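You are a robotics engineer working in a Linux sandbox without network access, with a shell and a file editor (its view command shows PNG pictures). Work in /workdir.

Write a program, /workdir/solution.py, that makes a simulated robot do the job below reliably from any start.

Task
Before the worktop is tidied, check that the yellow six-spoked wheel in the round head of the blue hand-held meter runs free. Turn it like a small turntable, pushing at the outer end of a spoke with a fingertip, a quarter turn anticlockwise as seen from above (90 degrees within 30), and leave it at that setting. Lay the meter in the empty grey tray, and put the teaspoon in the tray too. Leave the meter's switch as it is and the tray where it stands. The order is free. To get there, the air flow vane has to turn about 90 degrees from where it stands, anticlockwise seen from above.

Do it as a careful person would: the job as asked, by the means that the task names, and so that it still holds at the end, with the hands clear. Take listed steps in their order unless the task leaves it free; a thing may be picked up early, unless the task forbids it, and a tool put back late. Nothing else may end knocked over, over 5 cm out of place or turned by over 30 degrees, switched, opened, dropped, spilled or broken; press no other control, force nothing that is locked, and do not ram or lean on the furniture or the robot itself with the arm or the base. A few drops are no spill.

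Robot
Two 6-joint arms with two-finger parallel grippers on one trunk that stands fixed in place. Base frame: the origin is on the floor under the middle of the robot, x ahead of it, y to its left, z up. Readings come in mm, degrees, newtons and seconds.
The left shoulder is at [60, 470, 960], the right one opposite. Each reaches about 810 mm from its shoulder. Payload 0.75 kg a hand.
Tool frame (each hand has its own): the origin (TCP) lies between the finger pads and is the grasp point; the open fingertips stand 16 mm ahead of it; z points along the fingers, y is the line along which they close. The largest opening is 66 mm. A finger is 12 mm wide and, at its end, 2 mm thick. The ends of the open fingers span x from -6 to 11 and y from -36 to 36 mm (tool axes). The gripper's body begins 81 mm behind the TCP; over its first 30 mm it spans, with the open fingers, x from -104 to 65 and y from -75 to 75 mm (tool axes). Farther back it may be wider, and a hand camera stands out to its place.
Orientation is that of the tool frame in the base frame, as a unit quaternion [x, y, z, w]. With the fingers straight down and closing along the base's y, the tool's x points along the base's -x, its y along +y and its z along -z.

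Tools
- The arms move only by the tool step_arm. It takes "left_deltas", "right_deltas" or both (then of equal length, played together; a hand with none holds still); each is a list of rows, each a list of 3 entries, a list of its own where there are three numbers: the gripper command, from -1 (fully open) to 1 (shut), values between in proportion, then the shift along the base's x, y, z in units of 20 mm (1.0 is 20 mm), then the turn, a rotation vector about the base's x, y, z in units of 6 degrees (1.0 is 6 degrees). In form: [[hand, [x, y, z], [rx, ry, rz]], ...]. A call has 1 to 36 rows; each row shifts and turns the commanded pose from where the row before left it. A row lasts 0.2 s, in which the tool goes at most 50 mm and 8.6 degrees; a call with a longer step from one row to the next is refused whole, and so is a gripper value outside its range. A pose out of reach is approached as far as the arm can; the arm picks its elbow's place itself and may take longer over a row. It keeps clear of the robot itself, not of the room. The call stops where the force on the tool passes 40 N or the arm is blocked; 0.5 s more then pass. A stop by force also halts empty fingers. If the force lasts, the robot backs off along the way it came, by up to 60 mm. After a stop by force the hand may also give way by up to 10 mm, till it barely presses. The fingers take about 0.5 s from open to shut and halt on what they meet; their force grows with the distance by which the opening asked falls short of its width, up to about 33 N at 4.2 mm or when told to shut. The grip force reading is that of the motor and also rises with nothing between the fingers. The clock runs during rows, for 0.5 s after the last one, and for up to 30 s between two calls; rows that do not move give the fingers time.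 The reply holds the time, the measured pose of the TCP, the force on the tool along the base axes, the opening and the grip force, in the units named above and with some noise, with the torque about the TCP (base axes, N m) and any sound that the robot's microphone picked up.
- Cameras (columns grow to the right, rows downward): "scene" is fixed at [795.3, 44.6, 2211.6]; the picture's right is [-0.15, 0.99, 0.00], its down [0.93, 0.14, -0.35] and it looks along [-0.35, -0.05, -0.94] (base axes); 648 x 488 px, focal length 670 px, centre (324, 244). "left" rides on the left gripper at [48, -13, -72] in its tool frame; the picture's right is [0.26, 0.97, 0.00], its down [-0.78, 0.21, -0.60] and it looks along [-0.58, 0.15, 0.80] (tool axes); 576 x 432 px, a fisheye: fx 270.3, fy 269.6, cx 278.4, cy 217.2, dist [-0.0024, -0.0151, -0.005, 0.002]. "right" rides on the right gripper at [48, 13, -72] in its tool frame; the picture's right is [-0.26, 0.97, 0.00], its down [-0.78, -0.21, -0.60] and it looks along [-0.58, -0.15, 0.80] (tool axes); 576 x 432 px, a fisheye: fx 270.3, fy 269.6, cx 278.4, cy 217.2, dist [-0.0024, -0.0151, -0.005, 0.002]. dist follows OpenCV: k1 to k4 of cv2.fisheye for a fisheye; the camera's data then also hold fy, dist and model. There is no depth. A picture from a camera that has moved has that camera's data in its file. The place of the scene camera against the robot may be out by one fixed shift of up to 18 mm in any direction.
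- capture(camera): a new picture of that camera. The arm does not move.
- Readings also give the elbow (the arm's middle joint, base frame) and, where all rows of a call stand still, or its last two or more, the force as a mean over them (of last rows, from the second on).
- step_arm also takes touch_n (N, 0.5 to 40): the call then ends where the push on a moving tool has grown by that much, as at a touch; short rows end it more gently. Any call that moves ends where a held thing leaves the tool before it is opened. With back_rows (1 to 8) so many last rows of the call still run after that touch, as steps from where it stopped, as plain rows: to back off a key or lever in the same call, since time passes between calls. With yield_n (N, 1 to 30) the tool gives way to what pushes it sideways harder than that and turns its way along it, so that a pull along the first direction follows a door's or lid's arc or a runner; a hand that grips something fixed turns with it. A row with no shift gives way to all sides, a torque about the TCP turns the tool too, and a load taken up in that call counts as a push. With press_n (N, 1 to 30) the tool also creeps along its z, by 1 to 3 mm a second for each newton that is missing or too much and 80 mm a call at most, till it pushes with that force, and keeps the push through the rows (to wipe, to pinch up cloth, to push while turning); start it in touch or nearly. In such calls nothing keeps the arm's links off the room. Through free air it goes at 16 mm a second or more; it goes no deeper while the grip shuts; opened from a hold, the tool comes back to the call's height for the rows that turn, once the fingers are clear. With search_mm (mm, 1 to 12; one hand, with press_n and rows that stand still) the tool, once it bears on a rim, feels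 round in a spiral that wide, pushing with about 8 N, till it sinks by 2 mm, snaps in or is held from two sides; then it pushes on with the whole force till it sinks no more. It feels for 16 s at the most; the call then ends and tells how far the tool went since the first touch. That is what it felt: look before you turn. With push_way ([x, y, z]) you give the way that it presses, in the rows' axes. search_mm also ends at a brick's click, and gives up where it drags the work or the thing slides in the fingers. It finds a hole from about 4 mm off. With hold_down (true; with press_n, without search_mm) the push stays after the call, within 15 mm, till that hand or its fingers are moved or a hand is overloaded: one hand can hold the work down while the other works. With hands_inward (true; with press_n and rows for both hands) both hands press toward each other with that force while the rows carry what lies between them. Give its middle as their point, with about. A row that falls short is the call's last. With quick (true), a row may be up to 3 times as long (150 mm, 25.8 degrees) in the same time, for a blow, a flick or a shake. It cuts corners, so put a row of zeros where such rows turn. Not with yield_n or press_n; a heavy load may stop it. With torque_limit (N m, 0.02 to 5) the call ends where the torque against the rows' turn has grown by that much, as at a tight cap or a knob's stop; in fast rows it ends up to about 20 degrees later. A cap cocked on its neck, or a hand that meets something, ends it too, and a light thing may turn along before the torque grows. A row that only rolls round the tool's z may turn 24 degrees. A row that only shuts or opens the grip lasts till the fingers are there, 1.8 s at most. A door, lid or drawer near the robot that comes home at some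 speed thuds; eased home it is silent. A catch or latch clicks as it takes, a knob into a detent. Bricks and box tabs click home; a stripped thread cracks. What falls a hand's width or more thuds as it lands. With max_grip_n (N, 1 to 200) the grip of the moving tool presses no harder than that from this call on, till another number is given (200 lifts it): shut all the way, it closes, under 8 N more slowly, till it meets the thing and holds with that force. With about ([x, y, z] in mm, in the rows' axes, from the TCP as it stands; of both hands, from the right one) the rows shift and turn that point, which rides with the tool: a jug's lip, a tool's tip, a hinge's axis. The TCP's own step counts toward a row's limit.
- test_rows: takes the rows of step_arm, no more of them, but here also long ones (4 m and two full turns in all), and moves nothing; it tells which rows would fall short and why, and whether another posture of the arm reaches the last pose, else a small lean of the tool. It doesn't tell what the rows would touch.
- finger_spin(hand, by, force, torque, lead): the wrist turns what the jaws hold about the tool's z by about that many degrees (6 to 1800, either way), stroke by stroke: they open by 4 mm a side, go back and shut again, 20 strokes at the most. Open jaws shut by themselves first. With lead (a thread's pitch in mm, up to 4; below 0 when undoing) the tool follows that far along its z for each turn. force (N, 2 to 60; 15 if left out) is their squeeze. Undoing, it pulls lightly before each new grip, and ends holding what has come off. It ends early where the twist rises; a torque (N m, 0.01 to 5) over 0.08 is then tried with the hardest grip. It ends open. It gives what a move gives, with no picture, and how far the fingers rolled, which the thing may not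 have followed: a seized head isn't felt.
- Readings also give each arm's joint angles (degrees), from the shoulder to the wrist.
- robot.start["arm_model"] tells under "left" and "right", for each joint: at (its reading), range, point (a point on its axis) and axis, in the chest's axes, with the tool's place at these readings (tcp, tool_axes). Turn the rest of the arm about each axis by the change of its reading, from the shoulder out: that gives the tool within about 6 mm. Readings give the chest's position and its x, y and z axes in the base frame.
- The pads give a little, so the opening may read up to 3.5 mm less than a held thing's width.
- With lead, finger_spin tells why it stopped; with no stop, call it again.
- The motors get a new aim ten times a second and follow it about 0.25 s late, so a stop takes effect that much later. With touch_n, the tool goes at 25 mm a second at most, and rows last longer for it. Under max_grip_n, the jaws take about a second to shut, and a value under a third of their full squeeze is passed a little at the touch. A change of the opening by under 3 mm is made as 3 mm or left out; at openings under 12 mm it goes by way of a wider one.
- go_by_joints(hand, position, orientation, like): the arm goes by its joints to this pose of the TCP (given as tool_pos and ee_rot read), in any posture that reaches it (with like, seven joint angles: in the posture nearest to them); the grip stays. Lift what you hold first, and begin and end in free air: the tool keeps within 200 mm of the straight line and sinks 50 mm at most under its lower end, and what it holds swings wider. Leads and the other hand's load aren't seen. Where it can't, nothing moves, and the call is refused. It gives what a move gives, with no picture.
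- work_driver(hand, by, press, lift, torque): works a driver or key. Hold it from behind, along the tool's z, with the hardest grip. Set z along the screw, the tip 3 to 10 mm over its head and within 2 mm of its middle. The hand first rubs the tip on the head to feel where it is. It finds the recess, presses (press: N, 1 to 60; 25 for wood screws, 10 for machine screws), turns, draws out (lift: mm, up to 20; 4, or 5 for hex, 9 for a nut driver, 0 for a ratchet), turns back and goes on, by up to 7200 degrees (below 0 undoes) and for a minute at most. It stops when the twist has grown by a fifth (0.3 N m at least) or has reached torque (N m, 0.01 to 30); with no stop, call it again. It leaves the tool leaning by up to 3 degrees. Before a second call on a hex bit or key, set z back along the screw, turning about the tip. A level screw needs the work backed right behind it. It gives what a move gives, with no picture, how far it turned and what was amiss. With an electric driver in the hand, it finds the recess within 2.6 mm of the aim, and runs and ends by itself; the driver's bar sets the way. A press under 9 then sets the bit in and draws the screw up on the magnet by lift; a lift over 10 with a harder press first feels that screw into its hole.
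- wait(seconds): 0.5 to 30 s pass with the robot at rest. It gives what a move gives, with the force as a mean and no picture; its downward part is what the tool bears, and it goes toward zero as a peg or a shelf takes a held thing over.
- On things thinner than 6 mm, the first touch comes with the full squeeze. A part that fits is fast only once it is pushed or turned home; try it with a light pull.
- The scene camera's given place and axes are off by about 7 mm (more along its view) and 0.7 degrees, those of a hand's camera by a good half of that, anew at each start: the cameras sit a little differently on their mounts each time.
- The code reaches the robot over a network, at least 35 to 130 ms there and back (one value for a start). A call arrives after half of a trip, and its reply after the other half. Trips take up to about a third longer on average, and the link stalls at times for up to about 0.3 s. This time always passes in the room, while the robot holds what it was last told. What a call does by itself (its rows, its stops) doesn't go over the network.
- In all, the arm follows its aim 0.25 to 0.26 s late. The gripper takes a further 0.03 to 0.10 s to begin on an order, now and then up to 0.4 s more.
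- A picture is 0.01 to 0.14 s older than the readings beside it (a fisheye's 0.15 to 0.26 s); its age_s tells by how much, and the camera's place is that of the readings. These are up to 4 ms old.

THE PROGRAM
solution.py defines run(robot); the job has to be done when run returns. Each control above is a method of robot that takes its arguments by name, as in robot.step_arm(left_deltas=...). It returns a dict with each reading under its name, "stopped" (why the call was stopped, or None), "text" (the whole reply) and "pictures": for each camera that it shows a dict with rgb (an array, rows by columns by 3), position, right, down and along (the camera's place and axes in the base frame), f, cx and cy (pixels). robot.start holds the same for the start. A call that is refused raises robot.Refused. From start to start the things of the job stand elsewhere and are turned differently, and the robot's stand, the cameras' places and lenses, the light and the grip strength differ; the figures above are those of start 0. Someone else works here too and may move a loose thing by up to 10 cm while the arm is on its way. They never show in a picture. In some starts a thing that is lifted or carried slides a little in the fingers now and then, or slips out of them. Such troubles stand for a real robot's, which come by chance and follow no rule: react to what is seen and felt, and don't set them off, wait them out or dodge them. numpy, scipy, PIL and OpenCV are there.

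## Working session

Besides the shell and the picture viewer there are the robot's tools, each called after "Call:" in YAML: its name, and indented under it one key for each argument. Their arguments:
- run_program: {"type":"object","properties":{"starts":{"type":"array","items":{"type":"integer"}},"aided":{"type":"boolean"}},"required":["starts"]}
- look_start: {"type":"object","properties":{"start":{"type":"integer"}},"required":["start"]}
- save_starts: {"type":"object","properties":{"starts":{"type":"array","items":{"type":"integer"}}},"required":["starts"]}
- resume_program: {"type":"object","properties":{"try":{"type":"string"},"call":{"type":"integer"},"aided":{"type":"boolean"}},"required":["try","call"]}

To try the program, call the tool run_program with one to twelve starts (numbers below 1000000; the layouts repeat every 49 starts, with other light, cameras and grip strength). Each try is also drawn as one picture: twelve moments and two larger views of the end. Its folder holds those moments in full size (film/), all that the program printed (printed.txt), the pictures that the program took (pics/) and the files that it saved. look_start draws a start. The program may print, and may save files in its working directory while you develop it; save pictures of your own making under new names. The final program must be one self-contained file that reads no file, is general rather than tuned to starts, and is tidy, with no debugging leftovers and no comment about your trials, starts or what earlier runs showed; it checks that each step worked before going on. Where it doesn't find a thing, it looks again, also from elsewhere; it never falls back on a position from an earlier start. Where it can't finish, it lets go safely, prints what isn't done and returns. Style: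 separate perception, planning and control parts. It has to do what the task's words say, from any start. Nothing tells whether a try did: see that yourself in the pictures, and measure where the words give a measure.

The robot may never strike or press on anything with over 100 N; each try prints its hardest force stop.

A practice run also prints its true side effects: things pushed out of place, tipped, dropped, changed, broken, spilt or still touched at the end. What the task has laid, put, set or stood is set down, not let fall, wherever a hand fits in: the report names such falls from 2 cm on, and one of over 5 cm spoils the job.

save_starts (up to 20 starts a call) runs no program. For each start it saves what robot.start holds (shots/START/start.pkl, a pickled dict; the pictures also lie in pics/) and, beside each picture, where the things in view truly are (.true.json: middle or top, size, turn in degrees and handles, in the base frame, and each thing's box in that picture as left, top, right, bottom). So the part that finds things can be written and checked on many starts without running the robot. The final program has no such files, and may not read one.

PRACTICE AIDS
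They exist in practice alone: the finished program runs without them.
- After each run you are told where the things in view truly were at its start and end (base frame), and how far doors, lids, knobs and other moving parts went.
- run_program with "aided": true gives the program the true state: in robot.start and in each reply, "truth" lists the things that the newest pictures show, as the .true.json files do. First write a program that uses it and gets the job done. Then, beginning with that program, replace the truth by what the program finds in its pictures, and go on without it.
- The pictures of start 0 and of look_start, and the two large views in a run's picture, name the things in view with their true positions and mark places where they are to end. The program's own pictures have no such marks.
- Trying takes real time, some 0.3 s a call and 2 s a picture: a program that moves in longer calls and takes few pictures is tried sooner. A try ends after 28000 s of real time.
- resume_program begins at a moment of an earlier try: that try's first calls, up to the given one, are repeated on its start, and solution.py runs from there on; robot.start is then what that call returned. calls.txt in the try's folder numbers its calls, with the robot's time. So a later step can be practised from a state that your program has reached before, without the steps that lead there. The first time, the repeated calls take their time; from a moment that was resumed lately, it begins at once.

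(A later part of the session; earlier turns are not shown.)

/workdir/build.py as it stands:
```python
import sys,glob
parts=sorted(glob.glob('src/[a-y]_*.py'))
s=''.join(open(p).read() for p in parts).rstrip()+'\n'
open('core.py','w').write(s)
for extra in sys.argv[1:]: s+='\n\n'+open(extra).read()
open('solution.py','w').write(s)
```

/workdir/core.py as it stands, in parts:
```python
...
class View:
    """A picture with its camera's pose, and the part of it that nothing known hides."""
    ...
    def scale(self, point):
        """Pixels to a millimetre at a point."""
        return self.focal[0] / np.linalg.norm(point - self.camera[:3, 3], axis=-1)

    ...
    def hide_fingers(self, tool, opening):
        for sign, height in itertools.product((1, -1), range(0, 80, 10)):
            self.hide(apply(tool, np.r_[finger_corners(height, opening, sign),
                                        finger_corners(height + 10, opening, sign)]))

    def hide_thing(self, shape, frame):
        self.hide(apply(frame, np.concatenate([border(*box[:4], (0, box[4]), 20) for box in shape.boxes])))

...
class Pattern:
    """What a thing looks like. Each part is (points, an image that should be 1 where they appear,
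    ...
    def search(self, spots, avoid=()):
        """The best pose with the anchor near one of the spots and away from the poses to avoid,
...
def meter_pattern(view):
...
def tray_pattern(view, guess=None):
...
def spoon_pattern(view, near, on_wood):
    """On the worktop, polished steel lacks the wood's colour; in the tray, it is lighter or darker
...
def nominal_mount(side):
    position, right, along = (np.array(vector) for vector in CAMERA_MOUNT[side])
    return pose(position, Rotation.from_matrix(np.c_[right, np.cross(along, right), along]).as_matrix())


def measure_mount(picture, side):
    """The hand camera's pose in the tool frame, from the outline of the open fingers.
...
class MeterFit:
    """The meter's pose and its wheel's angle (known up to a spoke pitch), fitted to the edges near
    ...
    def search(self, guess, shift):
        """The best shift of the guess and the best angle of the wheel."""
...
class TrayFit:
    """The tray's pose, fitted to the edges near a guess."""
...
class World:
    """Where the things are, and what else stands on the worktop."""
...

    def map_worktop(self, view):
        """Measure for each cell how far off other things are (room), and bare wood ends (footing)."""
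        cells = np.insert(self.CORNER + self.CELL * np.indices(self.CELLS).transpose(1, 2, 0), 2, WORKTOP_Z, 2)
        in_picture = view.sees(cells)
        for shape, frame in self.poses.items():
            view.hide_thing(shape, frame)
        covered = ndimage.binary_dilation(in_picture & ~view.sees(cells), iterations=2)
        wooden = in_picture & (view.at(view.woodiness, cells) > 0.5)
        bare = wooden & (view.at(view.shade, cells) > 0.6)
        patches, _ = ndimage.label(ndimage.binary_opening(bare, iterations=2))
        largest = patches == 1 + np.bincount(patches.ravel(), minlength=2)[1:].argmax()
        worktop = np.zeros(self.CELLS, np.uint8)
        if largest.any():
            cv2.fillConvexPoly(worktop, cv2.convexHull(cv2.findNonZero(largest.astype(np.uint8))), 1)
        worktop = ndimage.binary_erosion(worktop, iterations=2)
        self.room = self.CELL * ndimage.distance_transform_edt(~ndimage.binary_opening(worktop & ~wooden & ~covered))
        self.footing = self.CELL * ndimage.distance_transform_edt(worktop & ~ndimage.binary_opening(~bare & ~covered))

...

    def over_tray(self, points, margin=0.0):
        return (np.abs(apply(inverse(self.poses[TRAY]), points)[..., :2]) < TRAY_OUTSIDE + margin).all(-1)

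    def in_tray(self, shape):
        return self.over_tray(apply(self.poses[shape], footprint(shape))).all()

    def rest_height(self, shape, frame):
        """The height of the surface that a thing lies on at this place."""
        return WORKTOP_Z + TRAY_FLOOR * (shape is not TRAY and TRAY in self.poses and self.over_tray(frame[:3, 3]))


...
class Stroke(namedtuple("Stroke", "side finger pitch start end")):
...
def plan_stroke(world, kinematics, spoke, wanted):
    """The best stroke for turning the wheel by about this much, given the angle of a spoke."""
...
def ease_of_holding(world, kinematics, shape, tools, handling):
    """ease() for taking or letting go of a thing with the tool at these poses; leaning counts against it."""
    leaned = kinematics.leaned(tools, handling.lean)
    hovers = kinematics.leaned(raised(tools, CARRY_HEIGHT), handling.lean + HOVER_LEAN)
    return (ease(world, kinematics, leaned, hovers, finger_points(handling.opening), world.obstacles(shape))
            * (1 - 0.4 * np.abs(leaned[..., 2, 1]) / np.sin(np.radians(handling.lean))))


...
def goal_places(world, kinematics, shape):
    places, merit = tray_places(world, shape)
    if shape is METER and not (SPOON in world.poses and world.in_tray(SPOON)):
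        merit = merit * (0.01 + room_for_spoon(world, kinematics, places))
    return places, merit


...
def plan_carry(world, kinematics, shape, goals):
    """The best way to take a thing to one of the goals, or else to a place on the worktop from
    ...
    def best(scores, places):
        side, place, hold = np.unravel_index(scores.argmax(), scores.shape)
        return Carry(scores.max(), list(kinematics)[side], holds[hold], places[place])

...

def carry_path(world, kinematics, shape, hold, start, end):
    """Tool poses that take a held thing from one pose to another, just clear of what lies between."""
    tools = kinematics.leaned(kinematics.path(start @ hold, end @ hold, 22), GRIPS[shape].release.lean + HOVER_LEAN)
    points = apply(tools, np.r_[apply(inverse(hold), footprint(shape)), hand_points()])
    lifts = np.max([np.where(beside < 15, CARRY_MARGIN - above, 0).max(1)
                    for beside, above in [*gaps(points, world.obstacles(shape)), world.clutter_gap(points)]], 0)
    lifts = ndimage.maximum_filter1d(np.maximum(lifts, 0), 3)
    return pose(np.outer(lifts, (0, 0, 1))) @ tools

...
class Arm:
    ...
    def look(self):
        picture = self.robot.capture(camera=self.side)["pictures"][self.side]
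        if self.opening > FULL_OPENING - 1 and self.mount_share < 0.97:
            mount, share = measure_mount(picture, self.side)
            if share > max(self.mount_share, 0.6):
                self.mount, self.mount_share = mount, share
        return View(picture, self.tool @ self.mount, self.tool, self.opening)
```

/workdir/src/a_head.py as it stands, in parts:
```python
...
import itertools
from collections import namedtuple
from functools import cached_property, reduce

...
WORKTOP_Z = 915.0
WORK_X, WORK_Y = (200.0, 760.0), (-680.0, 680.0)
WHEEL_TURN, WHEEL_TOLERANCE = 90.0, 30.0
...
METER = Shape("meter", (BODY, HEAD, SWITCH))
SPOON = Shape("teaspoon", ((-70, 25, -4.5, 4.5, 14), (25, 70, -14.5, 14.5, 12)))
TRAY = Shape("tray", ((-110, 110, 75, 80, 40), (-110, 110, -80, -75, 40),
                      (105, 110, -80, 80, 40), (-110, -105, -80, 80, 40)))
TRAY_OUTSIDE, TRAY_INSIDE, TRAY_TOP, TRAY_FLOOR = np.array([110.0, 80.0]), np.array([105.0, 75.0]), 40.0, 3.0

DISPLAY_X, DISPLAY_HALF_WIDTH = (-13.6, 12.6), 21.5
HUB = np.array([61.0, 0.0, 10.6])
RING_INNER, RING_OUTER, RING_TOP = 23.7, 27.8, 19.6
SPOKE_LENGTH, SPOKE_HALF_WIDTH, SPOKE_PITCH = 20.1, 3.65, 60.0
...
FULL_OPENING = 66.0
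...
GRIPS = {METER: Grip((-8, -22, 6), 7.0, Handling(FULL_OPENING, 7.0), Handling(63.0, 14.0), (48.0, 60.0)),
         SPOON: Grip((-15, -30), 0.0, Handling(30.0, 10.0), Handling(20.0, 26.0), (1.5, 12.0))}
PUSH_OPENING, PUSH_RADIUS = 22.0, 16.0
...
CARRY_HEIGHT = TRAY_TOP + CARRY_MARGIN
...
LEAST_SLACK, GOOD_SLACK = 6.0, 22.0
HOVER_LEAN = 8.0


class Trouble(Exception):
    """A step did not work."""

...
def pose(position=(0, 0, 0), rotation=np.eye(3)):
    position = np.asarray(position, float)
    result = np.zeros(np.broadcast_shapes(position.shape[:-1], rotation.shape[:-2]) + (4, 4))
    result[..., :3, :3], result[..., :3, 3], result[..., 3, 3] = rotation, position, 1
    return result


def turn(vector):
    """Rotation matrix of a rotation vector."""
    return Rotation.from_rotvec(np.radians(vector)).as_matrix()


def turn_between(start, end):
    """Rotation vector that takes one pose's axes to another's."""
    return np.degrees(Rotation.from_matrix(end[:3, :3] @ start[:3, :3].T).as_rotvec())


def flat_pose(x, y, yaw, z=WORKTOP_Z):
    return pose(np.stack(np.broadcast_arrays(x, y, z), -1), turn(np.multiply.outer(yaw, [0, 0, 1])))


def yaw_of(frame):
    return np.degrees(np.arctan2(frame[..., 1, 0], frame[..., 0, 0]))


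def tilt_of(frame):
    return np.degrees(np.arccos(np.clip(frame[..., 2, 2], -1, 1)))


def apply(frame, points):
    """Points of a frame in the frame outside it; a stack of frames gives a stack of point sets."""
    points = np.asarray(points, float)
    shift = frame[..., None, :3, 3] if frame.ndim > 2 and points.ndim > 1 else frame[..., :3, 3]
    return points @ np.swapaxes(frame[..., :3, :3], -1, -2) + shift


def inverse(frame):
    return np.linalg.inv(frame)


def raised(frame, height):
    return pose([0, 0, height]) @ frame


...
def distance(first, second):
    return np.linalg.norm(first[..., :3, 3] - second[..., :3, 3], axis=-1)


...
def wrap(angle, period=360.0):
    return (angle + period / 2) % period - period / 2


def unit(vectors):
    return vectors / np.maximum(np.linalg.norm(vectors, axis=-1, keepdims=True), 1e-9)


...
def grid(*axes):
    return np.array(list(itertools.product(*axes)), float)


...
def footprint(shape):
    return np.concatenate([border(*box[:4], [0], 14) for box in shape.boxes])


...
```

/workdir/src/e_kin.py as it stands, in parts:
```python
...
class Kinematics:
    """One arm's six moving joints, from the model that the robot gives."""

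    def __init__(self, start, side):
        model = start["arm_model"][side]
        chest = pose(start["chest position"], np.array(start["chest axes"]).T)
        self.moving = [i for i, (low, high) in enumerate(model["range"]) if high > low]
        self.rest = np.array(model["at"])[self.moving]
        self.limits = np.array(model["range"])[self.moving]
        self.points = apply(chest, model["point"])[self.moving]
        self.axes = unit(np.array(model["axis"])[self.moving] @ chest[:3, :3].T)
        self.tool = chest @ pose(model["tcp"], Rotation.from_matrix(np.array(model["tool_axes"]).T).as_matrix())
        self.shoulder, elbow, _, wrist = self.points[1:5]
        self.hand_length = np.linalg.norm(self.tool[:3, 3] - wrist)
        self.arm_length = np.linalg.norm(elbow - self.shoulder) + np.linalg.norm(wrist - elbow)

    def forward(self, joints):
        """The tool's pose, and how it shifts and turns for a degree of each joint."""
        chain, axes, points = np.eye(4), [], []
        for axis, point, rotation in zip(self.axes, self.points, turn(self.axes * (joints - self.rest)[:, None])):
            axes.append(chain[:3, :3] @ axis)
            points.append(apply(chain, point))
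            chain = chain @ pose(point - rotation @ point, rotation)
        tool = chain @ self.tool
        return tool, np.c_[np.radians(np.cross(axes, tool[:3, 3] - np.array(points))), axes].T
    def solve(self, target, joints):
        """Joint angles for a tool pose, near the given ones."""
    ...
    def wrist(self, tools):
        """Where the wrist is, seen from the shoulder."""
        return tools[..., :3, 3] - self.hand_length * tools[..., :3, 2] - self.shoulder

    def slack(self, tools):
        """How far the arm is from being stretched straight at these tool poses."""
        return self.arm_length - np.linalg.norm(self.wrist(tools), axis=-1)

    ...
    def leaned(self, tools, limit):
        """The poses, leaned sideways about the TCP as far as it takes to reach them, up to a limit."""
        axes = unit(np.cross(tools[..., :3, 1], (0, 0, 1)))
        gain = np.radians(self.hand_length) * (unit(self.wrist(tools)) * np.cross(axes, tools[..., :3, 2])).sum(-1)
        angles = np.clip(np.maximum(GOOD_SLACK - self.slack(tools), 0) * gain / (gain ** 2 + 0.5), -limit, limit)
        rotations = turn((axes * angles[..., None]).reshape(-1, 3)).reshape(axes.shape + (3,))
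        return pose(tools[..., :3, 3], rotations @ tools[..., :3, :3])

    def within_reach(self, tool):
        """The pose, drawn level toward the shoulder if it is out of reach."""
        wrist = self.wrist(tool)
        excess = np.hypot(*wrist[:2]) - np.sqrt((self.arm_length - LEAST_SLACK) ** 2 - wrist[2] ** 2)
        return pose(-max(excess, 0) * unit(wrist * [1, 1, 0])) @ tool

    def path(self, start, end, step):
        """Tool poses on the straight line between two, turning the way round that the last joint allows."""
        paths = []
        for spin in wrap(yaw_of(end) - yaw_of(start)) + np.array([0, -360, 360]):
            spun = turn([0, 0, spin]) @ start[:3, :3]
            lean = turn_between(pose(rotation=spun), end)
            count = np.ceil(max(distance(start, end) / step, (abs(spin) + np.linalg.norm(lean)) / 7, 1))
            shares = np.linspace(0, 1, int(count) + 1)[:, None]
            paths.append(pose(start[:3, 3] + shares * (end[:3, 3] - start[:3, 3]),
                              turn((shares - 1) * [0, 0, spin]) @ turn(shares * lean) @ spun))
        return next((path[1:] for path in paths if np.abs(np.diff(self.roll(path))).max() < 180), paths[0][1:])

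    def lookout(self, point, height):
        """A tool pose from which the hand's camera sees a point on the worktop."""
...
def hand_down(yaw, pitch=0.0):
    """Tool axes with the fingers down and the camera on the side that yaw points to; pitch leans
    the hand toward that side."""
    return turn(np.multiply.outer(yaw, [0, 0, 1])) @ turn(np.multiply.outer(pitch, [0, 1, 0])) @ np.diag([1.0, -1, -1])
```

```bash
cd /workdir && python - <<'E'
p='src/e_kin.py';s=open(p).read()
s=s.replace('''    """One arm's six moving joints, from the model that the robot gives."""
''','''    """One arm's six moving joints, from the model that the robot gives.

    forward() and solve() deal in poses as the motors read them, all else in true poses. Between the
    two lie a turn about the TCP (skew) and a difference in height (sag), which the camera shows.
    """
''')
s=s.replace('''np.linalg.norm(wrist - elbow)

''','''np.linalg.norm(wrist - elbow)
        self.skew, self.sag = np.eye(3), np.zeros(3)

    def as_true(self, reading):
        return pose(reading[:3, 3] + self.sag, self.skew @ reading[:3, :3])

    def as_read(self, tool):
        return pose(tool[:3, 3] - self.sag, self.skew.T @ tool[:3, :3])

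''')
s=s.replace("return tools[..., :3, 3] - self.hand_length * tools[..., :3, 2] - self.shoulder","return tools[..., :3, 3] - self.sag - self.hand_length * tools[..., :3, 2] @ self.skew - self.shoulder")
old=s[s.index('    def within_reach'):s.index('    def path')]
new='''    def within_reach(self, tool):
        """The pose itself or, if that is out of reach, one tipped and then drawn toward the shoulder."""
        outward = unit(self.wrist(tool) * [1, 1, 0])
        tip = np.clip((LEAST_SLACK - self.slack(tool)) / 3, 0, 6)
        tool = pose(tool[:3, 3], turn(tip * np.cross(outward, (0, 0, 1))) @ tool[:3, :3])
        wrist = self.wrist(tool)
        excess = np.hypot(*wrist[:2]) - np.sqrt((self.arm_length - LEAST_SLACK) ** 2 - wrist[2] ** 2)
        return pose(-max(excess, 0) * outward) @ tool

'''
s=s.replace(old,new);open(p,'w').write(s)

p='src/d_world.py';s=open(p).read()
s=s.replace('''    def map_worktop(self''','''    def update(self, shape, frame):
        """Note a thing's pose. What lies in the tray keeps its place in it."""
        if shape is TRAY:
            change = frame @ inverse(self.poses[TRAY])
            self.poses.update({other: change @ self.poses[other] for other in (METER, SPOON) if self.in_tray(other)})
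        self.poses[shape] = frame

    def map_worktop(self''')
s=s.replace("        return self.over_tray(apply(self.poses[shape], footprint(shape))).all()","        return shape in self.poses and self.over_tray(apply(self.poses[shape], footprint(shape))).all()")
s=s.replace("def over_tray(self, points, margin=0.0):","def over_tray(self, points):").replace("< TRAY_OUTSIDE + margin)","< TRAY_OUTSIDE)")
s=s.replace("TRAY in self.poses and self.over_tray(frame","self.over_tray(frame")
head='''

Sighting = namedtuple("Sighting", "pose spoke")


def search_for(shape, view, avoid=(), around=None, in_tray=False):
    """Look for a thing all over the worktop, or round a pose. Returns its pose, or None."""
    spacing = 10 if shape is TRAY else 5
    spots = grid(np.arange(*WORK_X, spacing), np.arange(*WORK_Y, spacing), [WORKTOP_Z])
    if around is not None:
        spots = spots[np.linalg.norm(spots - around[:3, 3], axis=1) < 170]
    if shape is SPOON:
        pattern = spoon_pattern(view, spots[view.scale(spots).argmax()], not in_tray)
    else:
        pattern = meter_pattern(view) if shape is METER else tray_pattern(view, around)
    frame, likeness = pattern.search(spots, avoid)
    return flat_pose(*frame[:2, 3], yaw_of(frame)) if likeness > LEAST_LIKENESS[shape] else None


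def measure(shape, view, guess, spread, in_tray=False):
    """A thing's pose in a hand camera's picture near a guess and, for the meter, the angle of a
    spoke. spread is how far off the guess may be in shift, tilt and yaw. None if it is not there."""
    shift, tilt, yaw = spread
    if shape is SPOON:
        pattern = spoon_pattern(view, guess[:3, 3], not in_tray)
        frame, likeness = pattern.refine(guess, [shift, shift, 0, 0, 0, yaw])
        return Sighting(frame, None) if likeness > LEAST_LIKENESS[shape] else None
    if shift > 8:
        pattern = meter_pattern(view) if shape is METER else tray_pattern(view, guess)
        guess, _ = pattern.refine(guess, [shift, shift, 12, tilt, tilt, yaw])
        spread = (4, 3, 2)
    if shape is TRAY:
        fit = TrayFit(view, guess)
        return Sighting(fit.pose, None) if fit.seen else None
    fit = MeterFit(view, guess, spread)
    return Sighting(fit.pose, fit.wheel if fit.wheel_seen else None) if fit.wheel_seen or fit.body_seen else None


class Wheel:
    """How far the wheel has turned. Its spokes are alike, so it is followed in small steps."""

    def __init__(self):
        self.first, self.turned = None, 0.0

    def note(self, spoke, expected=0.0):
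        if self.first is None:
            self.first = spoke
        self.turned += expected + wrap(spoke - self.spoke - expected, SPOKE_PITCH)

    @property
    def spoke(self):
        return self.first + self.turned

    @property
    def lacking(self):
        return WHEEL_TURN - self.turned
'''
open(p,'w').write(head+s)
p='src/a_head.py';s=open(p).read()
s=s.replace("\nDISPLAY_X,","LEAST_LIKENESS = {METER: 0.2, SPOON: 0.35, TRAY: 0.3}\n\nDISPLAY_X,")
s=s.replace("from collections import namedtuple","from collections import Counter, defaultdict, namedtuple")
open(p,'w').write(s)
p='src/f_plan.py';s=open(p).read()
s=s.replace("not (SPOON in world.poses and world.in_tray(SPOON))","not world.in_tray(SPOON)")
s=s.replace('''def carry_path(''','''def best_goal(world, kinematics, shape, hold, goals, near):
    """The best of the goals near a pose for a thing that is held in this way."""
    places, merit = goals
    away = distance(places, near) + np.abs(wrap(yaw_of(places) - yaw_of(near)))
    scores = merit * np.exp(-away / 120) * ease_of_holding(world, kinematics, shape, places @ hold, GRIPS[shape].release)
    if scores.max() <= 0:
        raise Trouble("the %s cannot be laid down as it is held" % shape.name)
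    return places[scores.argmax()]


def carry_path(''')
open(p,'w').write(s)
E
cat > src/g_arm.py <<'E'


# ======================================================================================
# Control
# ======================================================================================

class Arm:
    """One arm with its hand and camera.

    Friction lets each joint rest anywhere within a dead band round its command. The arm keeps
    track of where in that band each joint is (lag), and commands each move with the band taken up.
    """

    DEAD_BAND, STILL = np.array([0.13, 0.92, 0.36, 0.05, 0.13, 0.15]), 0.07
    ROW_SHIFT, ROW_TURN, ROW_TIME, MAX_ROWS = 20.0, 6.0, 0.2, 36

    def __init__(self, robot, side):
        self.robot, self.side = robot, side
        self.kinematics = Kinematics(robot.start, side)
        self.mount, self.mount_share = nominal_mount(side), 0.0
        self.lag, self.grip = np.zeros(6), -1.0
        self.read(robot.start)

    @property
    def tool(self):
        return self.kinematics.as_true(self.reading)

    def read(self, reply):
        name = self.side + "_"
        self.reading = pose(reply[name + "tool_pos"], Rotation.from_quat(reply[name + "ee_rot"]).as_matrix())
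        rough = np.array(reply[name + "joint angles"])[self.kinematics.moving]
        self.joints = self.kinematics.solve(self.reading, rough)
        self.opening = reply[name + "finger_gap"]

    def play(self, commands, rests, **options):
        """Send the steps between these joint commands as rows. Returns why the arm stopped, if it did."""
        poses, rows = [self.kinematics.forward(joints)[0] for joints in commands], []
        for before, after in zip(poses, poses[1:]):
            shift, rotation = after[:3, 3] - before[:3, 3], turn_between(before, after)
            count = int(max(np.linalg.norm(shift) / 48, np.linalg.norm(rotation) / 8.4)) + 1
            rows += [[self.grip, list(shift / count / self.ROW_SHIFT), list(rotation / count / self.ROW_TURN)]] * count
        rows += [[self.grip, [0, 0, 0], [0, 0, 0]]] * rests
        for first in range(0, len(rows), self.MAX_ROWS):
            reply = self.robot.step_arm(**{self.side + "_deltas": rows[first:first + self.MAX_ROWS]}, **options)
            self.read(reply)
            if reply["stopped"]:
                return reply["stopped"]
        return None

    def follow(self, tools, **options):
        """Move through these tool poses, one to a row. Returns whether a touch ended the move."""
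        kinematics = self.kinematics
        joints = goal = origin = self.joints
        commands, lag = [joints + self.lag], 0.7 * self.lag
        for tool in tools:
            goal = kinematics.solve(kinematics.as_read(kinematics.within_reach(tool)), goal)
            if (goal < kinematics.limits[:, 0]).any() or (goal > kinematics.limits[:, 1]).any():
                raise Trouble("a joint of the %s arm would meet its stop" % self.side)
            moving = np.abs(goal - joints) > self.STILL
            taken_up = np.where(moving, np.sign(goal - joints) * self.DEAD_BAND, lag)
            origin, lag = np.where(taken_up != lag, joints, origin), taken_up
            if len(commands) == 1:
                commands.append(joints + lag)
            joints = np.where(moving, goal, joints)
            commands.append(joints + lag)
        stopped = self.play(commands, 1, **options)
        under_way = (np.abs(lag) == self.DEAD_BAND) & ((self.joints - origin) * np.sign(lag) > 0.2)
        self.lag = np.where(under_way, lag, np.clip(commands[-1] - self.joints, -self.DEAD_BAND, self.DEAD_BAND))
        if stopped:
            self.lag[:] = 0
            if "touch_n" not in options:
                raise Trouble("the %s arm was stopped (%s)" % (self.side, stopped))
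        return bool(stopped)

    def move(self, target, speed=150.0, within=np.inf, **options):
        """Move the tool to a pose on a straight line, and correct it till it is within some distance."""
        for _ in range(3):
            touched = self.follow(self.kinematics.path(self.tool, target, speed * self.ROW_TIME), **options)
            if touched or distance(self.tool, self.kinematics.within_reach(target)) < within:
                break
        return touched

    def lower(self, target, force):
        """Go down to a pose, or till the hand meets something. The first, short move takes up the
        joints' friction, which would otherwise be felt as a touch."""
        self.move(raised(self.tool, -4), 30)
        return self.move(target, 25, touch_n=force)

    def rise(self, height):
        """Go straight up till the TCP is at least this high above the worktop."""
        lacking = WORKTOP_Z + height - self.tool[2, 3]
        if lacking > 3:
            self.move(raised(self.tool, lacking), 70)

    def park(self):
        sign = np.sign(self.kinematics.shoulder[1])
        target = pose(PARK * [1, sign, 1], hand_down(180 + 25 * sign))
        if distance(self.tool, target) > 40:
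            self.rise(FREE_HEIGHT)
            self.grip = -1.0
            self.move(target, 200)

    def set_opening(self, opening, rests=4):
        self.grip = float(np.clip(1 - 2 * opening / FULL_OPENING, -1, 1))
        self.play([], rests)

    def look(self):
        reply = self.robot.capture(camera=self.side)
        picture = reply["pictures"][self.side]
        self.read(reply)
        if self.opening > FULL_OPENING - 1 and self.mount_share < 0.97:
            mount, share = measure_mount(picture, self.side)
            if share > max(self.mount_share, 0.6):
                self.mount, self.mount_share = mount, share
        view = View(picture, self.tool @ self.mount)
        view.hide_fingers(self.tool, self.opening)
        return view

    def level(self, view, seen, height):
        """Correct the readings, and the view, by a thing that lies level at a known height.
        Returns its corrected pose."""
        in_hand = inverse(self.tool) @ seen
        self.kinematics.skew = turn(np.degrees(np.cross(seen[:3, 2], (0, 0, 1)))) @ self.kinematics.skew
        self.kinematics.sag[2] += height - (self.tool @ in_hand)[2, 3]
        view.camera = self.tool @ self.mount
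        return self.tool @ in_hand
E
cat > src/h_job.py <<'E'


class Job:
    """The steps of the job, each of which looks whether it worked."""

    ROUGH, CLOSE, TRACKED = (30, 6, 12), (6, 2, 3), (3, 1, 1)

    def __init__(self, robot):
        self.robot = robot
        self.arms = {side: Arm(robot, side) for side in ("left", "right")}
        self.kinematics = {side: arm.kinematics for side, arm in self.arms.items()}
        self.world, self.wheel = World(), Wheel()
        self.scene_shift, self.meter_by_hand = np.zeros(3), None
        self.misses = defaultdict(list)
        self.stowed, self.held = set(), None

    # ---- Looking ----

    def survey(self):
        """Park the hands, and find the things with the scene camera or else with the hands' cameras."""
        self.park()
        view = View(self.robot.capture(camera="scene")["pictures"]["scene"])
        view.camera = pose(self.scene_shift) @ view.camera
        found = {shape: search_for(shape, view, self.false_places(shape)) for shape in (TRAY, METER, SPOON)}
        found = {shape: frame for shape, frame in found.items() if frame is not None}
        if METER in found and self.meter_by_hand is not None and distance(found[METER], self.meter_by_hand) < 45:
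            shift = (self.meter_by_hand - found[METER])[:3, 3] * [1, 1, 0]
            self.scene_shift += shift
            view.camera = pose(shift) @ view.camera
            found = {shape: pose(shift) @ frame for shape, frame in found.items()}
        self.meter_by_hand = None
        known, self.world.poses = self.world.poses, found
        if TRAY not in found:
            self.search_by_hand(TRAY)
        for shape in (METER, SPOON):
            if shape not in found and shape in self.stowed:
                found[shape] = known[shape]
            if not self.world.in_tray(shape):
                self.stowed.discard(shape)
        self.world.map_worktop(view)

    def false_places(self, shape):
        """Places where a thing seemed to be, but a close look has missed it more than once."""
        return [place for place in self.misses[shape] if (distance(np.array(self.misses[shape]), place) < 35).sum() > 1]

    def search_by_hand(self, shape):
        """Look for a thing from one place after another above the tray and the worktop."""
        points = list(grid((420, 560), (0, 220, -220, 440, -440), [WORKTOP_Z]))
        if shape is not TRAY:
            points.insert(0, self.world.poses[TRAY][:3, 3])
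        for index, point in enumerate(points):
            arm = self.nearest_arm(point)
            arm.move(arm.kinematics.lookout(point, LOOKOUT_HEIGHT + 50))
            view = arm.look()
            frame = search_for(shape, view, self.false_places(shape))
            if frame is None and shape is SPOON and index == 0:
                frame = search_for(shape, view, self.false_places(shape), self.world.poses[TRAY], True)
            if frame is not None:
                self.world.poses[shape] = frame
                return
        raise Trouble("the %s is nowhere to be seen" % shape.name)

    def observe(self, arm, view, shape, spread):
        """Measure a lying thing near where it is thought to be. Returns whether it is there."""
        guess = self.world.poses[shape]
        in_tray = shape is not TRAY and self.world.over_tray(guess[:3, 3])
        sighting = measure(shape, view, guess, spread, in_tray)
        if sighting is None:
            return False
        frame, height = sighting.pose, WORKTOP_Z + TRAY_FLOOR * in_tray
        if shape is not SPOON and tilt_of(frame) < 9 and abs(frame[2, 3] - height) < 18:
            frame = arm.level(view, frame, height)
        self.world.update(shape, frame)
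        if shape is METER:
            self.meter_by_hand = frame
        if sighting.spoke is not None:
            self.wheel.note(sighting.spoke)
        return True

    def inspect(self, shape, arm=None):
        """Measure a thing from above with a hand's camera, also if it has been moved meanwhile."""
        if shape not in self.world.poses:
            self.search_by_hand(shape)
        expected = self.world.poses[shape]
        arm = arm or self.nearest_arm(expected[:3, 3])
        for height in (LOOKOUT_HEIGHT, LOOKOUT_HEIGHT - 25):
            arm.move(arm.kinematics.lookout(self.world.poses[shape][:3, 3], height))
            view = arm.look()
            if self.observe(arm, view, shape, self.ROUGH):
                return view
            frame = search_for(shape, view, (), expected, shape is SPOON and self.world.in_tray(shape))
            self.world.poses[shape] = expected if frame is None else frame
        self.misses[shape].append(expected)
        raise Trouble("the %s is not where it seemed to be" % shape.name)

    def check_tray(self, arm):
        """Look into the tray, and note what lies properly in it."""
        view = self.inspect(TRAY, arm)
        for shape in (METER, SPOON):
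            if self.world.in_tray(shape) and self.observe(arm, view, shape, self.ROUGH):
                lying = self.world.in_tray(shape) and tilt_of(self.world.poses[shape]) < 9
                (self.stowed.add if lying else self.stowed.discard)(shape)
                view.hide_thing(shape, self.world.poses[shape])

    # ---- Moving ----

    def park(self):
        for arm in self.arms.values():
            arm.park()

    def use(self, side):
        """An arm to work with; the other is put out of its way."""
        for arm in self.arms.values():
            if arm.side != side:
                arm.park()
        return self.arms[side]

    def nearest_arm(self, point):
        return self.use(min(self.arms, key=lambda side: np.linalg.norm(self.kinematics[side].shoulder - point)))

    def approach(self, arm, shape, target, spread, tolerance, planned):
        """Go to the pose that target() gives for a thing's pose, and look and correct till it is met."""
        for _ in range(4):
            arm.move(target(self.world.poses[shape]), 120 if spread is self.ROUGH else 50)
            if not self.observe(arm, arm.look(), shape, spread):
                raise Trouble("the %s was lost from sight" % shape.name)
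            frame = self.world.poses[shape]
            if distance(frame, planned) > 30 or abs(wrap(yaw_of(frame) - yaw_of(planned))) > 15:
                raise Trouble("the %s has been moved" % shape.name)
            miss = (arm.tool - arm.kinematics.within_reach(target(frame)))[:3, 3]
            if np.linalg.norm(miss * [1, 1, 0.4]) < tolerance:
                return
        if np.linalg.norm(miss * [1, 1, 0.4]) > 2.5 * tolerance:
            raise Trouble("the hand does not get to its place over the %s" % shape.name)

    # ---- The wheel ----

    def read_wheel(self):
        self.inspect(METER)
        if self.wheel.first is None:
            raise Trouble("the wheel's spokes cannot be made out")

    def turn_wheel(self):
        self.inspect(METER)
        planned = self.world.poses[METER]
        stroke = plan_stroke(self.world, self.kinematics, self.wheel.spoke, self.wheel.lacking)
        arm = self.use(stroke.side)

        def above(height):
            return lambda meter: meter @ stroke.tool(stroke.start, height, min(arm.opening, PUSH_OPENING + 2))

        self.approach(arm, METER, above(80), self.ROUGH, 20, planned)
        arm.set_opening(PUSH_OPENING)
        self.approach(arm, METER, above(30), self.CLOSE, 4, planned)
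        self.approach(arm, METER, above(14), self.TRACKED, 1.5, planned)
        self.approach(arm, METER, above(6), self.TRACKED, 1.5, planned)
        lacking = self.wheel.lacking
        self.push_round(arm, stroke)
        for height in (6, 20):
            arm.move(raised(arm.tool, height), 25)
            self.observe(arm, arm.look(), METER, self.TRACKED)
        arm.rise(FREE_HEIGHT)
        arm.set_opening(FULL_OPENING)
        self.inspect(METER, arm)
        if abs(self.wheel.lacking) > abs(lacking) - 8:
            raise Trouble("the wheel did not follow the fingertip")

    def push_round(self, arm, stroke):
        """Set the fingertip between two spokes and take it round, looking after each short step."""
        way, angle, depth = np.sign(stroke.end - stroke.start), stroke.start, 0.0
        step, unseen, turned = 0.0, 0.0, self.wheel.turned
        while True:
            arm.move(self.world.poses[METER] @ stroke.tool(angle, depth, arm.opening), 25)
            sighting = measure(METER, arm.look(), self.world.poses[METER], self.TRACKED)
            unseen += step
            if sighting is not None and sighting.spoke is not None:
                self.world.update(METER, sighting.pose)
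                self.wheel.note(sighting.spoke, way * unseen / 2)
                unseen = 0.0
            slip = way * (angle - stroke.start - (self.wheel.turned - turned))
            step = min(15, way * self.wheel.lacking - unseen, way * (stroke.end - angle) + 10)
            if step < 3 or unseen > 25 or slip > 45:
                return
            tip = apply(inverse(self.world.poses[METER]) @ arm.tool, stroke.tip(arm.opening)) - HUB
            angle, depth = angle + way * step, max(-0.5 if stroke.pitch else -1.5, min(tip[2] - 1.2, 1.5))

    # ---- Carrying ----

    def stow(self, shape):
        """Take a thing to the tray, or as far as one arm can bring it."""
        self.inspect(shape)
        if self.world.in_tray(shape):
            self.check_tray(self.nearest_arm(self.world.poses[TRAY][:3, 3]))
            if shape in self.stowed:
                return
        goals = goal_places(self.world, self.kinematics, shape)
        carry = plan_carry(self.world, self.kinematics, shape, goals)
        arm, to_tray = self.use(carry.side), self.world.over_tray(carry.place[:3, 3])
        from_tray = inverse(self.world.poses[TRAY])
        if to_tray:
            self.check_tray(arm)
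        self.pick(arm, shape, carry.hold)
        if to_tray:
            place = self.carry_to_tray(arm, from_tray @ carry.place, (from_tray @ goals[0], goals[1]))
        else:
            place = carry.place
            self.carry_to(arm, place)
        self.set_down(arm, place)
        if to_tray:
            self.check_tray(arm)
        else:
            self.inspect(shape, arm)

    def pick(self, arm, shape, hold):
        grip, planned = GRIPS[shape], self.world.poses[shape]

        def above(height):
            lean = grip.take.lean + HOVER_LEAN * (height > 50)
            return lambda thing: arm.kinematics.leaned(raised(thing @ hold, height), lean)

        self.approach(arm, shape, above(85), self.ROUGH, 15, planned)
        arm.set_opening(grip.take.opening)
        self.approach(arm, shape, above(34), self.CLOSE, 2 if shape is METER else 3, planned)
        thing = self.world.poses[shape]
        if shape is SPOON:
            self.touch_down(arm, above(0)(thing))
        elif arm.lower(above(0)(thing), 12) and distance(arm.tool, thing @ hold) > 7:
            raise Trouble("the fingers met something on their way round the meter")
        arm.set_opening(0, 6)
        self.held = Held(shape, hold, thing)
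        self.check_hold(arm)

    def check_hold(self, arm):
        """Make sure that the thing is in the hand, and see how it sits there. Returns the picture."""
        shape, hold, _ = self.held
        view = arm.look()
        if not GRIPS[shape].held[0] < arm.opening < GRIPS[shape].held[1]:
            raise Trouble("the %s is not in the fingers" % shape.name)
        if shape is METER:
            sighting = measure(shape, view, arm.tool @ inverse(hold), (12, 12, 4))
            if sighting is not None:
                self.held = self.held._replace(hold=inverse(sighting.pose) @ arm.tool)
                if sighting.spoke is not None:
                    self.wheel.note(sighting.spoke)
        view.hide_thing(shape, arm.tool @ inverse(self.held.hold))
        return view

    def carry_to(self, arm, place):
        """Lift the held thing and bring it above a place."""
        shape, hold, _ = self.held
        thing = arm.tool @ inverse(hold)
        start, end = (flat_pose(*frame[:2, 3], yaw_of(frame), WORKTOP_Z + CARRY_HEIGHT) for frame in (thing, place))
        path = carry_path(self.world, arm.kinematics, shape, hold, start, end)
        if thing[2, 3] < start[2, 3] - 10 or path[0, 2, 3] > arm.tool[2, 3] + 10:
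            lift = raised(start @ hold, max(path[0, 2, 3] - (start @ hold)[2, 3], 0))
            arm.move(arm.kinematics.leaned(lift, GRIPS[shape].release.lean + HOVER_LEAN), 60)
            self.check_hold(arm)
            path = carry_path(self.world, arm.kinematics, shape, self.held.hold, start, end)
        arm.follow(path)

    def carry_to_tray(self, arm, place, goals):
        """Bring the held thing above a place in the tray, given in the tray's frame like the other
        goals. Returns the place for it that the last look shows best."""
        shape = self.held.shape
        for attempt in range(4):
            self.carry_to(arm, self.world.poses[TRAY] @ place)
            view, tray = self.check_hold(arm), self.world.poses[TRAY]
            self.observe(arm, view, TRAY, self.CLOSE)
            tray = self.world.poses[TRAY]
            goal = best_goal(self.world, arm.kinematics, shape, self.held.hold, (tray @ goals[0], goals[1]), tray @ place)
            place = inverse(tray) @ goal
            thing = arm.tool @ inverse(self.held.hold)
            if np.hypot(*(thing - goal)[:2, 3]) < 4 + 2 * attempt and abs(wrap(yaw_of(thing) - yaw_of(goal))) < 4:
                break
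        return goal

    def touch_down(self, arm, target):
        """Lower the hand till it touches, which it should do near a pose."""
        for _ in range(3):
            arm.move(raised(target, 16), 40, 3)
            touched = arm.lower(raised(target, -14), 5)
            if touched and arm.tool[2, 3] < target[2, 3] + 8:
                return
        raise Trouble("the hand %s" % ("met something too soon" if touched else "found no surface"))

    def set_down(self, arm, place):
        shape, hold, _ = self.held
        release = GRIPS[shape].release
        self.touch_down(arm, arm.kinematics.leaned(place @ hold, release.lean))
        self.check_hold(arm)
        arm.set_opening(release.opening, 5)
        self.held, self.world.poses[shape] = None, place
        arm.move(arm.kinematics.leaned(raised(arm.tool, CARRY_HEIGHT), HOVER_LEAN), 50)
        arm.rise(FREE_HEIGHT)
        arm.set_opening(FULL_OPENING)

    def let_go(self):
        """After trouble: lay down what a hand still holds, and take the hands up."""
        for arm in self.arms.values():
            if self.held is not None and arm.grip == 1 and arm.opening > GRIPS[self.held.shape].held[0]:
                try:
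                    self.carry_to(arm, self.held.origin)
                    self.set_down(arm, self.held.origin)
                except Trouble:
                    arm.lower(raised(arm.tool, WORKTOP_Z - arm.tool[2, 3]), 6)
                    arm.set_opening(arm.opening + 10)
            arm.rise(FREE_HEIGHT)
        self.held = None

    # ---- The whole job ----

    def steps_left(self):
        """What is still to do, as {what is not done: the step that does it}."""
        steps = {}
        if self.wheel.first is None:
            steps["the wheel is not looked at"] = self.read_wheel
        elif abs(self.wheel.lacking) > (20 if self.world.in_tray(METER) else 10):
            steps["the wheel is not at a quarter turn"] = self.turn_wheel
        for shape in (METER, SPOON):
            if shape not in self.stowed:
                steps["the %s is not in the tray" % shape.name] = partial(self.stow, shape)
        return steps


def run(robot):
    job, failures = Job(robot), Counter()
    for _ in range(MOST_ROUNDS):
        task = "the things are not found"
        try:
            job.let_go()
            job.survey()
            steps = job.steps_left()
            task = next((name for name in steps if failures[name] < MOST_FAILURES), None)
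            if task is None:
                break
            steps[task]()
        except (Trouble, robot.Refused) as trouble:
            print("Trouble: %s." % trouble)
            failures[task] += 1
            if failures["the things are not found"] >= MOST_FAILURES:
                break
    for name in job.steps_left():
        print("Not done: %s." % name)
E
python - <<'E'
p='/workdir/src/a_head.py';s=open(p).read()
s=s.replace("cached_property, reduce","cached_property, partial, reduce")
s=s.replace("HOVER_LEAN = 8.0\n","HOVER_LEAN = 8.0\nFREE_HEIGHT, LOOKOUT_HEIGHT = 100.0, 150.0\nPARK = np.array([250.0, 560.0, 1130.0])\nMOST_ROUNDS, MOST_FAILURES = 24, 5\n")
open(p,'w').write(s)
p='/workdir/src/h_job.py';s=open(p).read()
s=s.replace('\n\nclass Job:','\n\nHeld = namedtuple("Held", "shape hold origin")\n\n\nclass Job:')
open(p,'w').write(s)
E
cat > trace.py <<'E'
# development only
import pickle,traceback,time
np.set_printoptions(precision=1,suppress=True,linewidth=200)
_run=run
def run(robot):
    out=open('trace.txt','w');LOG=[];TR={};st={'t':0,'n':0}
    def P(*a): print('%5.1f #%d'%(st['t'],st['n']),*a,file=out,flush=True)
    class R:
        start=robot.start;Refused=robot.Refused
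        def step_arm(s,**k):
            r=robot.step_arm(**k);st['t']=r['time_s'];st['n']+=1
            sd='left' if 'left_deltas' in k else 'right';st['F']=np.array(r[sd+'_contact_force'])
            if r['stopped']:P('  STOP',r['stopped'][:110],'F',st['F'],'gap',r[sd+'_finger_gap'])
            for l in r['text'].split('\n'):
                if 'sound' in l.lower() or 'heard' in l.lower():P('  SOUND',l)
            return r
        def capture(s,camera):
            r=robot.capture(camera=camera);st['t']=r['time_s'];st['n']+=1
            TR.update({t['name']:t for t in r.get('truth',[]) if 'top' not in t});return r
    g=globals();_m=g['measure'];_s=g['search_for']
    def truth(shape):
        t=TR.get({'meter':'air flow meter','tray':'door kit tray','teaspoon':'teaspoon'}[shape.name])
        return '' if not t else 'TRUE %s %.0f t%s'%(np.array(t['centre']),wrap(t['yaw']+90*(shape is METER)),t['tilt'])+(' w%s'%TR['air flow vane']['now'] if shape is METER and 'air flow vane' in TR else '')
    def d(f): return '%s y%.0f t%.1f'%(f[:3,3],yaw_of(f),tilt_of(f))
    info={}
    for C in (MeterFit,TrayFit):
        def w(C=C,i=C.__init__):
            def init(s,*a): i(s,*a);info['fit']='%s %.2f'%(s.found,s.share)
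            C.__init__=init
        w()
    _r=Pattern.refine
    def refine(s,*a):
        r=_r(s,*a);info['lik']=max(info.get('lik',0),round(float(r[1]),2));return r
    Pattern.refine=refine
    def measure(shape,view,guess,spread,*a):
        info.clear();r=_m(shape,view,guess,spread,*a)
        LOG.append(dict(n=st['n'],shape=shape.name,picture=view.picture,camera=view.camera,free=np.packbits(view.free),guess=guess,spread=spread,args=a,pose=None if r is None else r.pose,spoke=None if r is None else r.spoke))
        P(' measure',shape.name,spread[0],*info.values(),'NONE' if r is None else d(r.pose)+('' if r.spoke is None else ' spoke %.1f'%r.spoke),truth(shape));return r
    def search_for(shape,view,*a):
        info.clear();r=_s(shape,view,*a);P(' search',shape.name,*info.values(),'NONE' if r is None else d(r),truth(shape));return r
    g['measure']=measure;g['search_for']=search_for
    def wrapf(owner,name,show=None):
        f=owner[name] if isinstance(owner,dict) else getattr(owner,name)
        def h(*a,**k):
            if not show:P(name,*[getattr(x,'name',getattr(x,'side','')) for x in a[1:]])
            try:r=f(*a,**k)
            except Trouble as e:
                if not getattr(e,'shown',0):e.shown=1;P('TROUBLE',e)
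                raise
            if show:P(name,show(r,*a))
            return r
        owner.__setitem__(name,h) if isinstance(owner,dict) else setattr(owner,name,h)
    for n in ('survey','turn_wheel','stow','pick','set_down','check_tray','carry_to','search_by_hand'):wrapf(Job,n)
    wrapf(Job,'touch_down',lambda r,s,arm,t:'%s F%s slack %.0f'%(arm.tool[:3,3]-t[:3,3],st['F'],arm.kinematics.slack(arm.tool)))
    wrapf(Job,'check_hold',lambda r,s,arm:'gap %.1f hold %s y%.0f p%.1f thing %s slack %.0f'%(arm.opening,s.held.hold[:3,3],yaw_of(s.held.hold),np.degrees(np.arcsin(-s.held.hold[2,0])),d(arm.tool@inverse(s.held.hold)),arm.kinematics.slack(arm.tool)))
    wrapf(g,'plan_stroke',lambda r,*a:(st.__setitem__('stroke',r),r)[1])
    wrapf(g,'plan_carry',lambda r,w,*a:'%s %.2f hold %s y%.0f p%.0f place %s rel %s'%(r.side,r.score,r.hold[:3,3],yaw_of(r.hold),np.degrees(np.arcsin(-r.hold[2,0])),d(r.place),d(inverse(w.poses[TRAY])@r.place)))
    _i=Job.__init__
    def init(s,r):_i(s,r);st['job']=s
    Job.__init__=init
    _n=Wheel.note
    def note(s,*a):
        _n(s,*a);j=st['job'];k=st.get('stroke');x=''
        if k and j.arms[k.side].opening<30:
            arm=j.arms[k.side];t=apply(inverse(j.world.poses[METER])@arm.tool,k.tip(arm.opening))-HUB
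            x='tip r%.1f a%.0f z%.1f F%s'%(np.hypot(*t[:2]),np.degrees(np.arctan2(t[1],t[0])),t[2],st['F'])
        if x:P('   wheel %.1f'%s.turned,x)
    Wheel.note=note
    try:_run(R())
    except Exception:
        traceback.print_exc();traceback.print_exc(file=out)
    print('t %.0f calls %d wheel %.1f'%(st['t'],st['n'],st['job'].wheel.turned))
    for e in LOG:
        p=dict(e['picture']);p['rgb']=cv2.imencode('.png',np.asarray(p['rgb']))[1];e['picture']=p
    pickle.dump(LOG,open('log.pkl','wb'))
E
python build.py trace.py && python -c "import solution" && wc -l core.py
```

```text
1441 core.py
```

Call:
run_program:
  starts: [2,17]
  aided: true

```text
start 2: the program ran to its end; ended at 6 s after 3 calls; force stops 0; side effects: none; picture: runs/010_start2/film.png
truly, at the start (base frame, mm): air flow vane middle [351.0, 248.0, 925.0], turned to -0.0 degrees (shut 0.0, open 360.0); air flow meter middle [408.0, 270.0, 929.0], turned 110.0 degrees; door kit tray top [397.0, 4.0, 918.0], turned 81.0 degrees; teaspoon middle [346.0, -301.0, 922.0], turned 31.0 degrees; door kit tray middle [397.0, 4.0, 935.0], turned 81.0 degrees; air flow meter switch middle [464.0, 290.0, 956.0], turned to -0.0 degrees (shut 0.0, open 50.0); first wood screw middle [600.0, 210.0, 973.0], slid to -0.0 (shut 0.0, open 20.0); oak knob middle [555.0, 310.0, 929.0], turned -90.0 degrees; second wood screw middle [600.0, 110.0, 973.0], slid to -0.0 (shut 0.0, open 20.0); third wood screw middle [600.0, 10.0, 953.0], slid to 20.5 (shut 0.0, open 20.0); first panel cam middle [585.0, -220.0, 933.0], turned to 0.0 degrees (shut 0.0, open 180.0); fixing rail middle [600.0, 110.0, 938.0], turned -90.0 degrees; driver battery release key middle [611.0, 413.0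, 951.0], turned to -0.0 degrees (shut 0.0, open 14.0); first standing dowel middle [660.0, -160.0, 946.0], slid to 0.0 (shut 0.0, open 11.0); drawer side panel middle [620.0, -280.0, 924.0], turned -90.0 degrees; second panel cam middle [585.0, -340.0, 933.0], turned to 0.0 degrees (shut 0.0, open 180.0)
truly, at the end (base frame, mm): air flow vane middle [351.0, 248.0, 925.0], turned to -0.0 degrees (shut 0.0, open 360.0); air flow meter middle [408.0, 270.0, 929.0], turned 110.0 degrees; door kit tray top [397.0, 4.0, 918.0], turned 81.0 degrees; teaspoon middle [346.0, -301.0, 922.0], turned 31.0 degrees; cabinet leg middle [580.0, 630.0, 955.0], turned -90.0 degrees; moisture meter switch middle [597.0, -576.0, 956.0], turned to -0.0 degrees (shut 0.0, open 50.0); air flow meter switch middle [464.0, 290.0, 956.0], turned to -0.0 degrees (shut 0.0, open 50.0); battery pack middle [608.0, 471.0, 951.0], turned -85.0 degrees; moisture meter middle [637.0, -581.0, 929.0], turned -98.0 degrees; driver battery release key middle [611.0, 413.0, 951.0], turned to -0.0 degrees (shut 0.0, open 14.0); screw carton middle [600.0, 750.0, 942.0], turned -82.0 degrees; second panel cam middle [585.0, -340.0, 933.0], turned to 0.0 degrees (shut 0.0, open 180.0)
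truly, parts that move: air flow vane turns from 0 (shut) to 360 (open) degrees: -0 at the start, -0 to -0 on the way, -0 at the end; air flow meter switch turns from 0 (shut) to 50 (open) degrees: -0 at the start, -0 to -0 on the way, -0 at the end; first wood screw slides from 0 (shut) to 20 (open) mm: -0 at the start, -0 to -0 on the way, -0 at the end; second wood screw slides from 0 (shut) to 20 (open) mm: -0 at the start, -0 to -0 on the way, -0 at the end; third wood screw slides from 0 (shut) to 20 (open) mm: 20.5 at the start, 20.5 to 20.5 on the way, 20.5 at the end; first panel cam turns from 0 (shut) to 180 (open) degrees: 0 at the start, 0 to 0 on the way, 0 at the end; driver battery release key turns from 0 (shut) to 14 (open) degrees: -0 at the start, -0 to -0 on the way, -0 at the end; first standing dowel slides from 0 (shut) to 11 (open) mm: 0 at the start, 0 to 0 on the way, 0 at the end
Traceback (most recent call last):
  File "solution.py", line 1512, in run
    try:_run(R())
        ~~~~^^^^^
  File "solution.py", line 1429, in run
    job.survey()
    ~~~~~~~~~~^^
  File "solution.py", line 1489, in h
    try:r=f(*a,**k)
          ~^^^^^^^^
  File "solution.py", line 1120, in survey
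    view = View(self.robot.capture(camera="scene")["pictures"]["scene"])
                ~~~~~~~~~~~~~~~~~~^^^^^^^^^^^^^^^^
  File "solution.py", line 1461, in capture
    r=robot.capture(camera=camera);st['t']=r['time_s'];st['n']+=1
                                           ~^^^^^^^^^^
KeyError: 'time_s'
t 6 calls 2 wheel 0.0

start 17: the program ran to its end; ended at 7 s after 3 calls; force stops 0; side effects: none; picture: runs/010_start17/film.png
truly, at the start (base frame, mm): air flow vane middle [398.0, 278.0, 925.0], turned to -0.0 degrees (shut 0.0, open 360.0); air flow meter middle [387.0, 217.0, 929.0], turned -10.0 degrees; door kit tray top [359.0, 16.0, 918.0], turned -3.0 degrees; teaspoon middle [319.0, -239.0, 922.0], turned -117.0 degrees; air flow meter switch middle [376.0, 158.0, 956.0], turned to -0.0 degrees (shut 0.0, open 50.0); door kit tray middle [359.0, 16.0, 935.0], turned -3.0 degrees; first wood screw middle [600.0, 210.0, 973.0], slid to -0.0 (shut 0.0, open 20.0); oak knob middle [555.0, 310.0, 929.0], turned -90.0 degrees; second wood screw middle [600.0, 110.0, 973.0], slid to -0.0 (shut 0.0, open 20.0); fixing rail middle [600.0, 110.0, 938.0], turned -90.0 degrees; first panel cam middle [585.0, -220.0, 933.0], turned to 0.0 degrees (shut 0.0, open 180.0); driver battery release key middle [611.0, 414.0, 951.0], turned to -0.0 degrees (shut 0.0, open 14.0); first standing dowel middle [660.0, -160.0, 946.0], slid to 0.0 (shut 0.0, open 11.0); second panel cam middle [585.0, -340.0, 933.0], turned to 0.0 degrees (shut 0.0, open 180.0); drawer side panel middle [620.0, -280.0, 924.0], turned -90.0 degrees; battery pack middle [608.0, 471.0, 951.0], turned -85.0 degrees
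truly, at the end (base frame, mm): air flow vane middle [398.0, 278.0, 925.0], turned to -0.0 degrees (shut 0.0, open 360.0); air flow meter middle [387.0, 217.0, 929.0], turned -10.0 degrees; door kit tray top [359.0, 16.0, 918.0], turned -3.0 degrees; teaspoon middle [319.0, -239.0, 922.0], turned -117.0 degrees; cabinet leg middle [580.0, 630.0, 955.0], turned -90.0 degrees; battery pack middle [608.0, 471.0, 951.0], turned -85.0 degrees; driver battery release key middle [611.0, 414.0, 951.0], turned to -0.0 degrees (shut 0.0, open 14.0); moisture meter middle [638.0, -581.0, 929.0], turned -98.0 degrees; screw carton middle [600.0, 750.0, 942.0], turned -82.0 degrees; oak knob middle [555.0, 310.0, 929.0], turned -90.0 degrees; second panel cam middle [585.0, -340.0, 933.0], turned to 0.0 degrees (shut 0.0, open 180.0)
truly, parts that move: air flow vane turns from 0 (shut) to 360 (open) degrees: -0 at the start, -0 to -0 on the way, -0 at the end; air flow meter switch turns from 0 (shut) to 50 (open) degrees: -0 at the start, -0 to -0 on the way, -0 at the end; first wood screw slides from 0 (shut) to 20 (open) mm: -0 at the start, -0 to -0 on the way, -0 at the end; second wood screw slides from 0 (shut) to 20 (open) mm: -0 at the start, -0 to -0 on the way, -0 at the end; first panel cam turns from 0 (shut) to 180 (open) degrees: 0 at the start, 0 to 0 on the way, 0 at the end; driver battery release key turns from 0 (shut) to 14 (open) degrees: -0 at the start, -0 to -0 on the way, -0 at the end; first standing dowel slides from 0 (shut) to 11 (open) mm: 0 at the start, 0 to 0 on the way, 0 at the end; second panel cam turns from 0 (shut) to 180 (open) degrees: 0 at the start, 0 to 0 on the way, 0 at the end
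Traceback (most recent call last):
  File "solution.py", line 1512, in run
    try:_run(R())
        ~~~~^^^^^
  File "solution.py", line 1429, in run
    job.survey()
    ~~~~~~~~~~^^
  File "solution.py", line 1489, in h
    try:r=f(*a,**k)
          ~^^^^^^^^
  File "solution.py", line 1120, in survey
    view = View(self.robot.capture(camera="scene")["pictures"]["scene"])
                ~~~~~~~~~~~~~~~~~~^^^^^^^^^^^^^^^^
  File "solution.py", line 1461, in capture
    r=robot.capture(camera=camera);st['t']=r['time_s'];st['n']+=1
                                           ~^^^^^^^^^^
KeyError: 'time_s'
t 6 calls 2 wheel 0.0
```

```bash
cd /workdir && python - <<'E'
p='src/g_arm.py';s=open(p).read()
s=s.replace('''        reply = self.robot.capture(camera=self.side)
        picture = reply["pictures"][self.side]
        self.read(reply)
''','''        picture = self.robot.capture(camera=self.side)["pictures"][self.side]
''');open(p,'w').write(s)
E
sed -i "s/r=robot.capture(camera=camera);st\['t'\]=r\['time_s'\];/r=robot.capture(camera=camera);/" trace.py && python build.py trace.py && wc -l src/*
```

```text
  166 src/a_head.py
  293 src/b_view.py
  104 src/c_meter.py
  112 src/d_world.py
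  112 src/e_kin.py
  182 src/f_plan.py
  124 src/g_arm.py
  346 src/h_job.py
 1439 total
```

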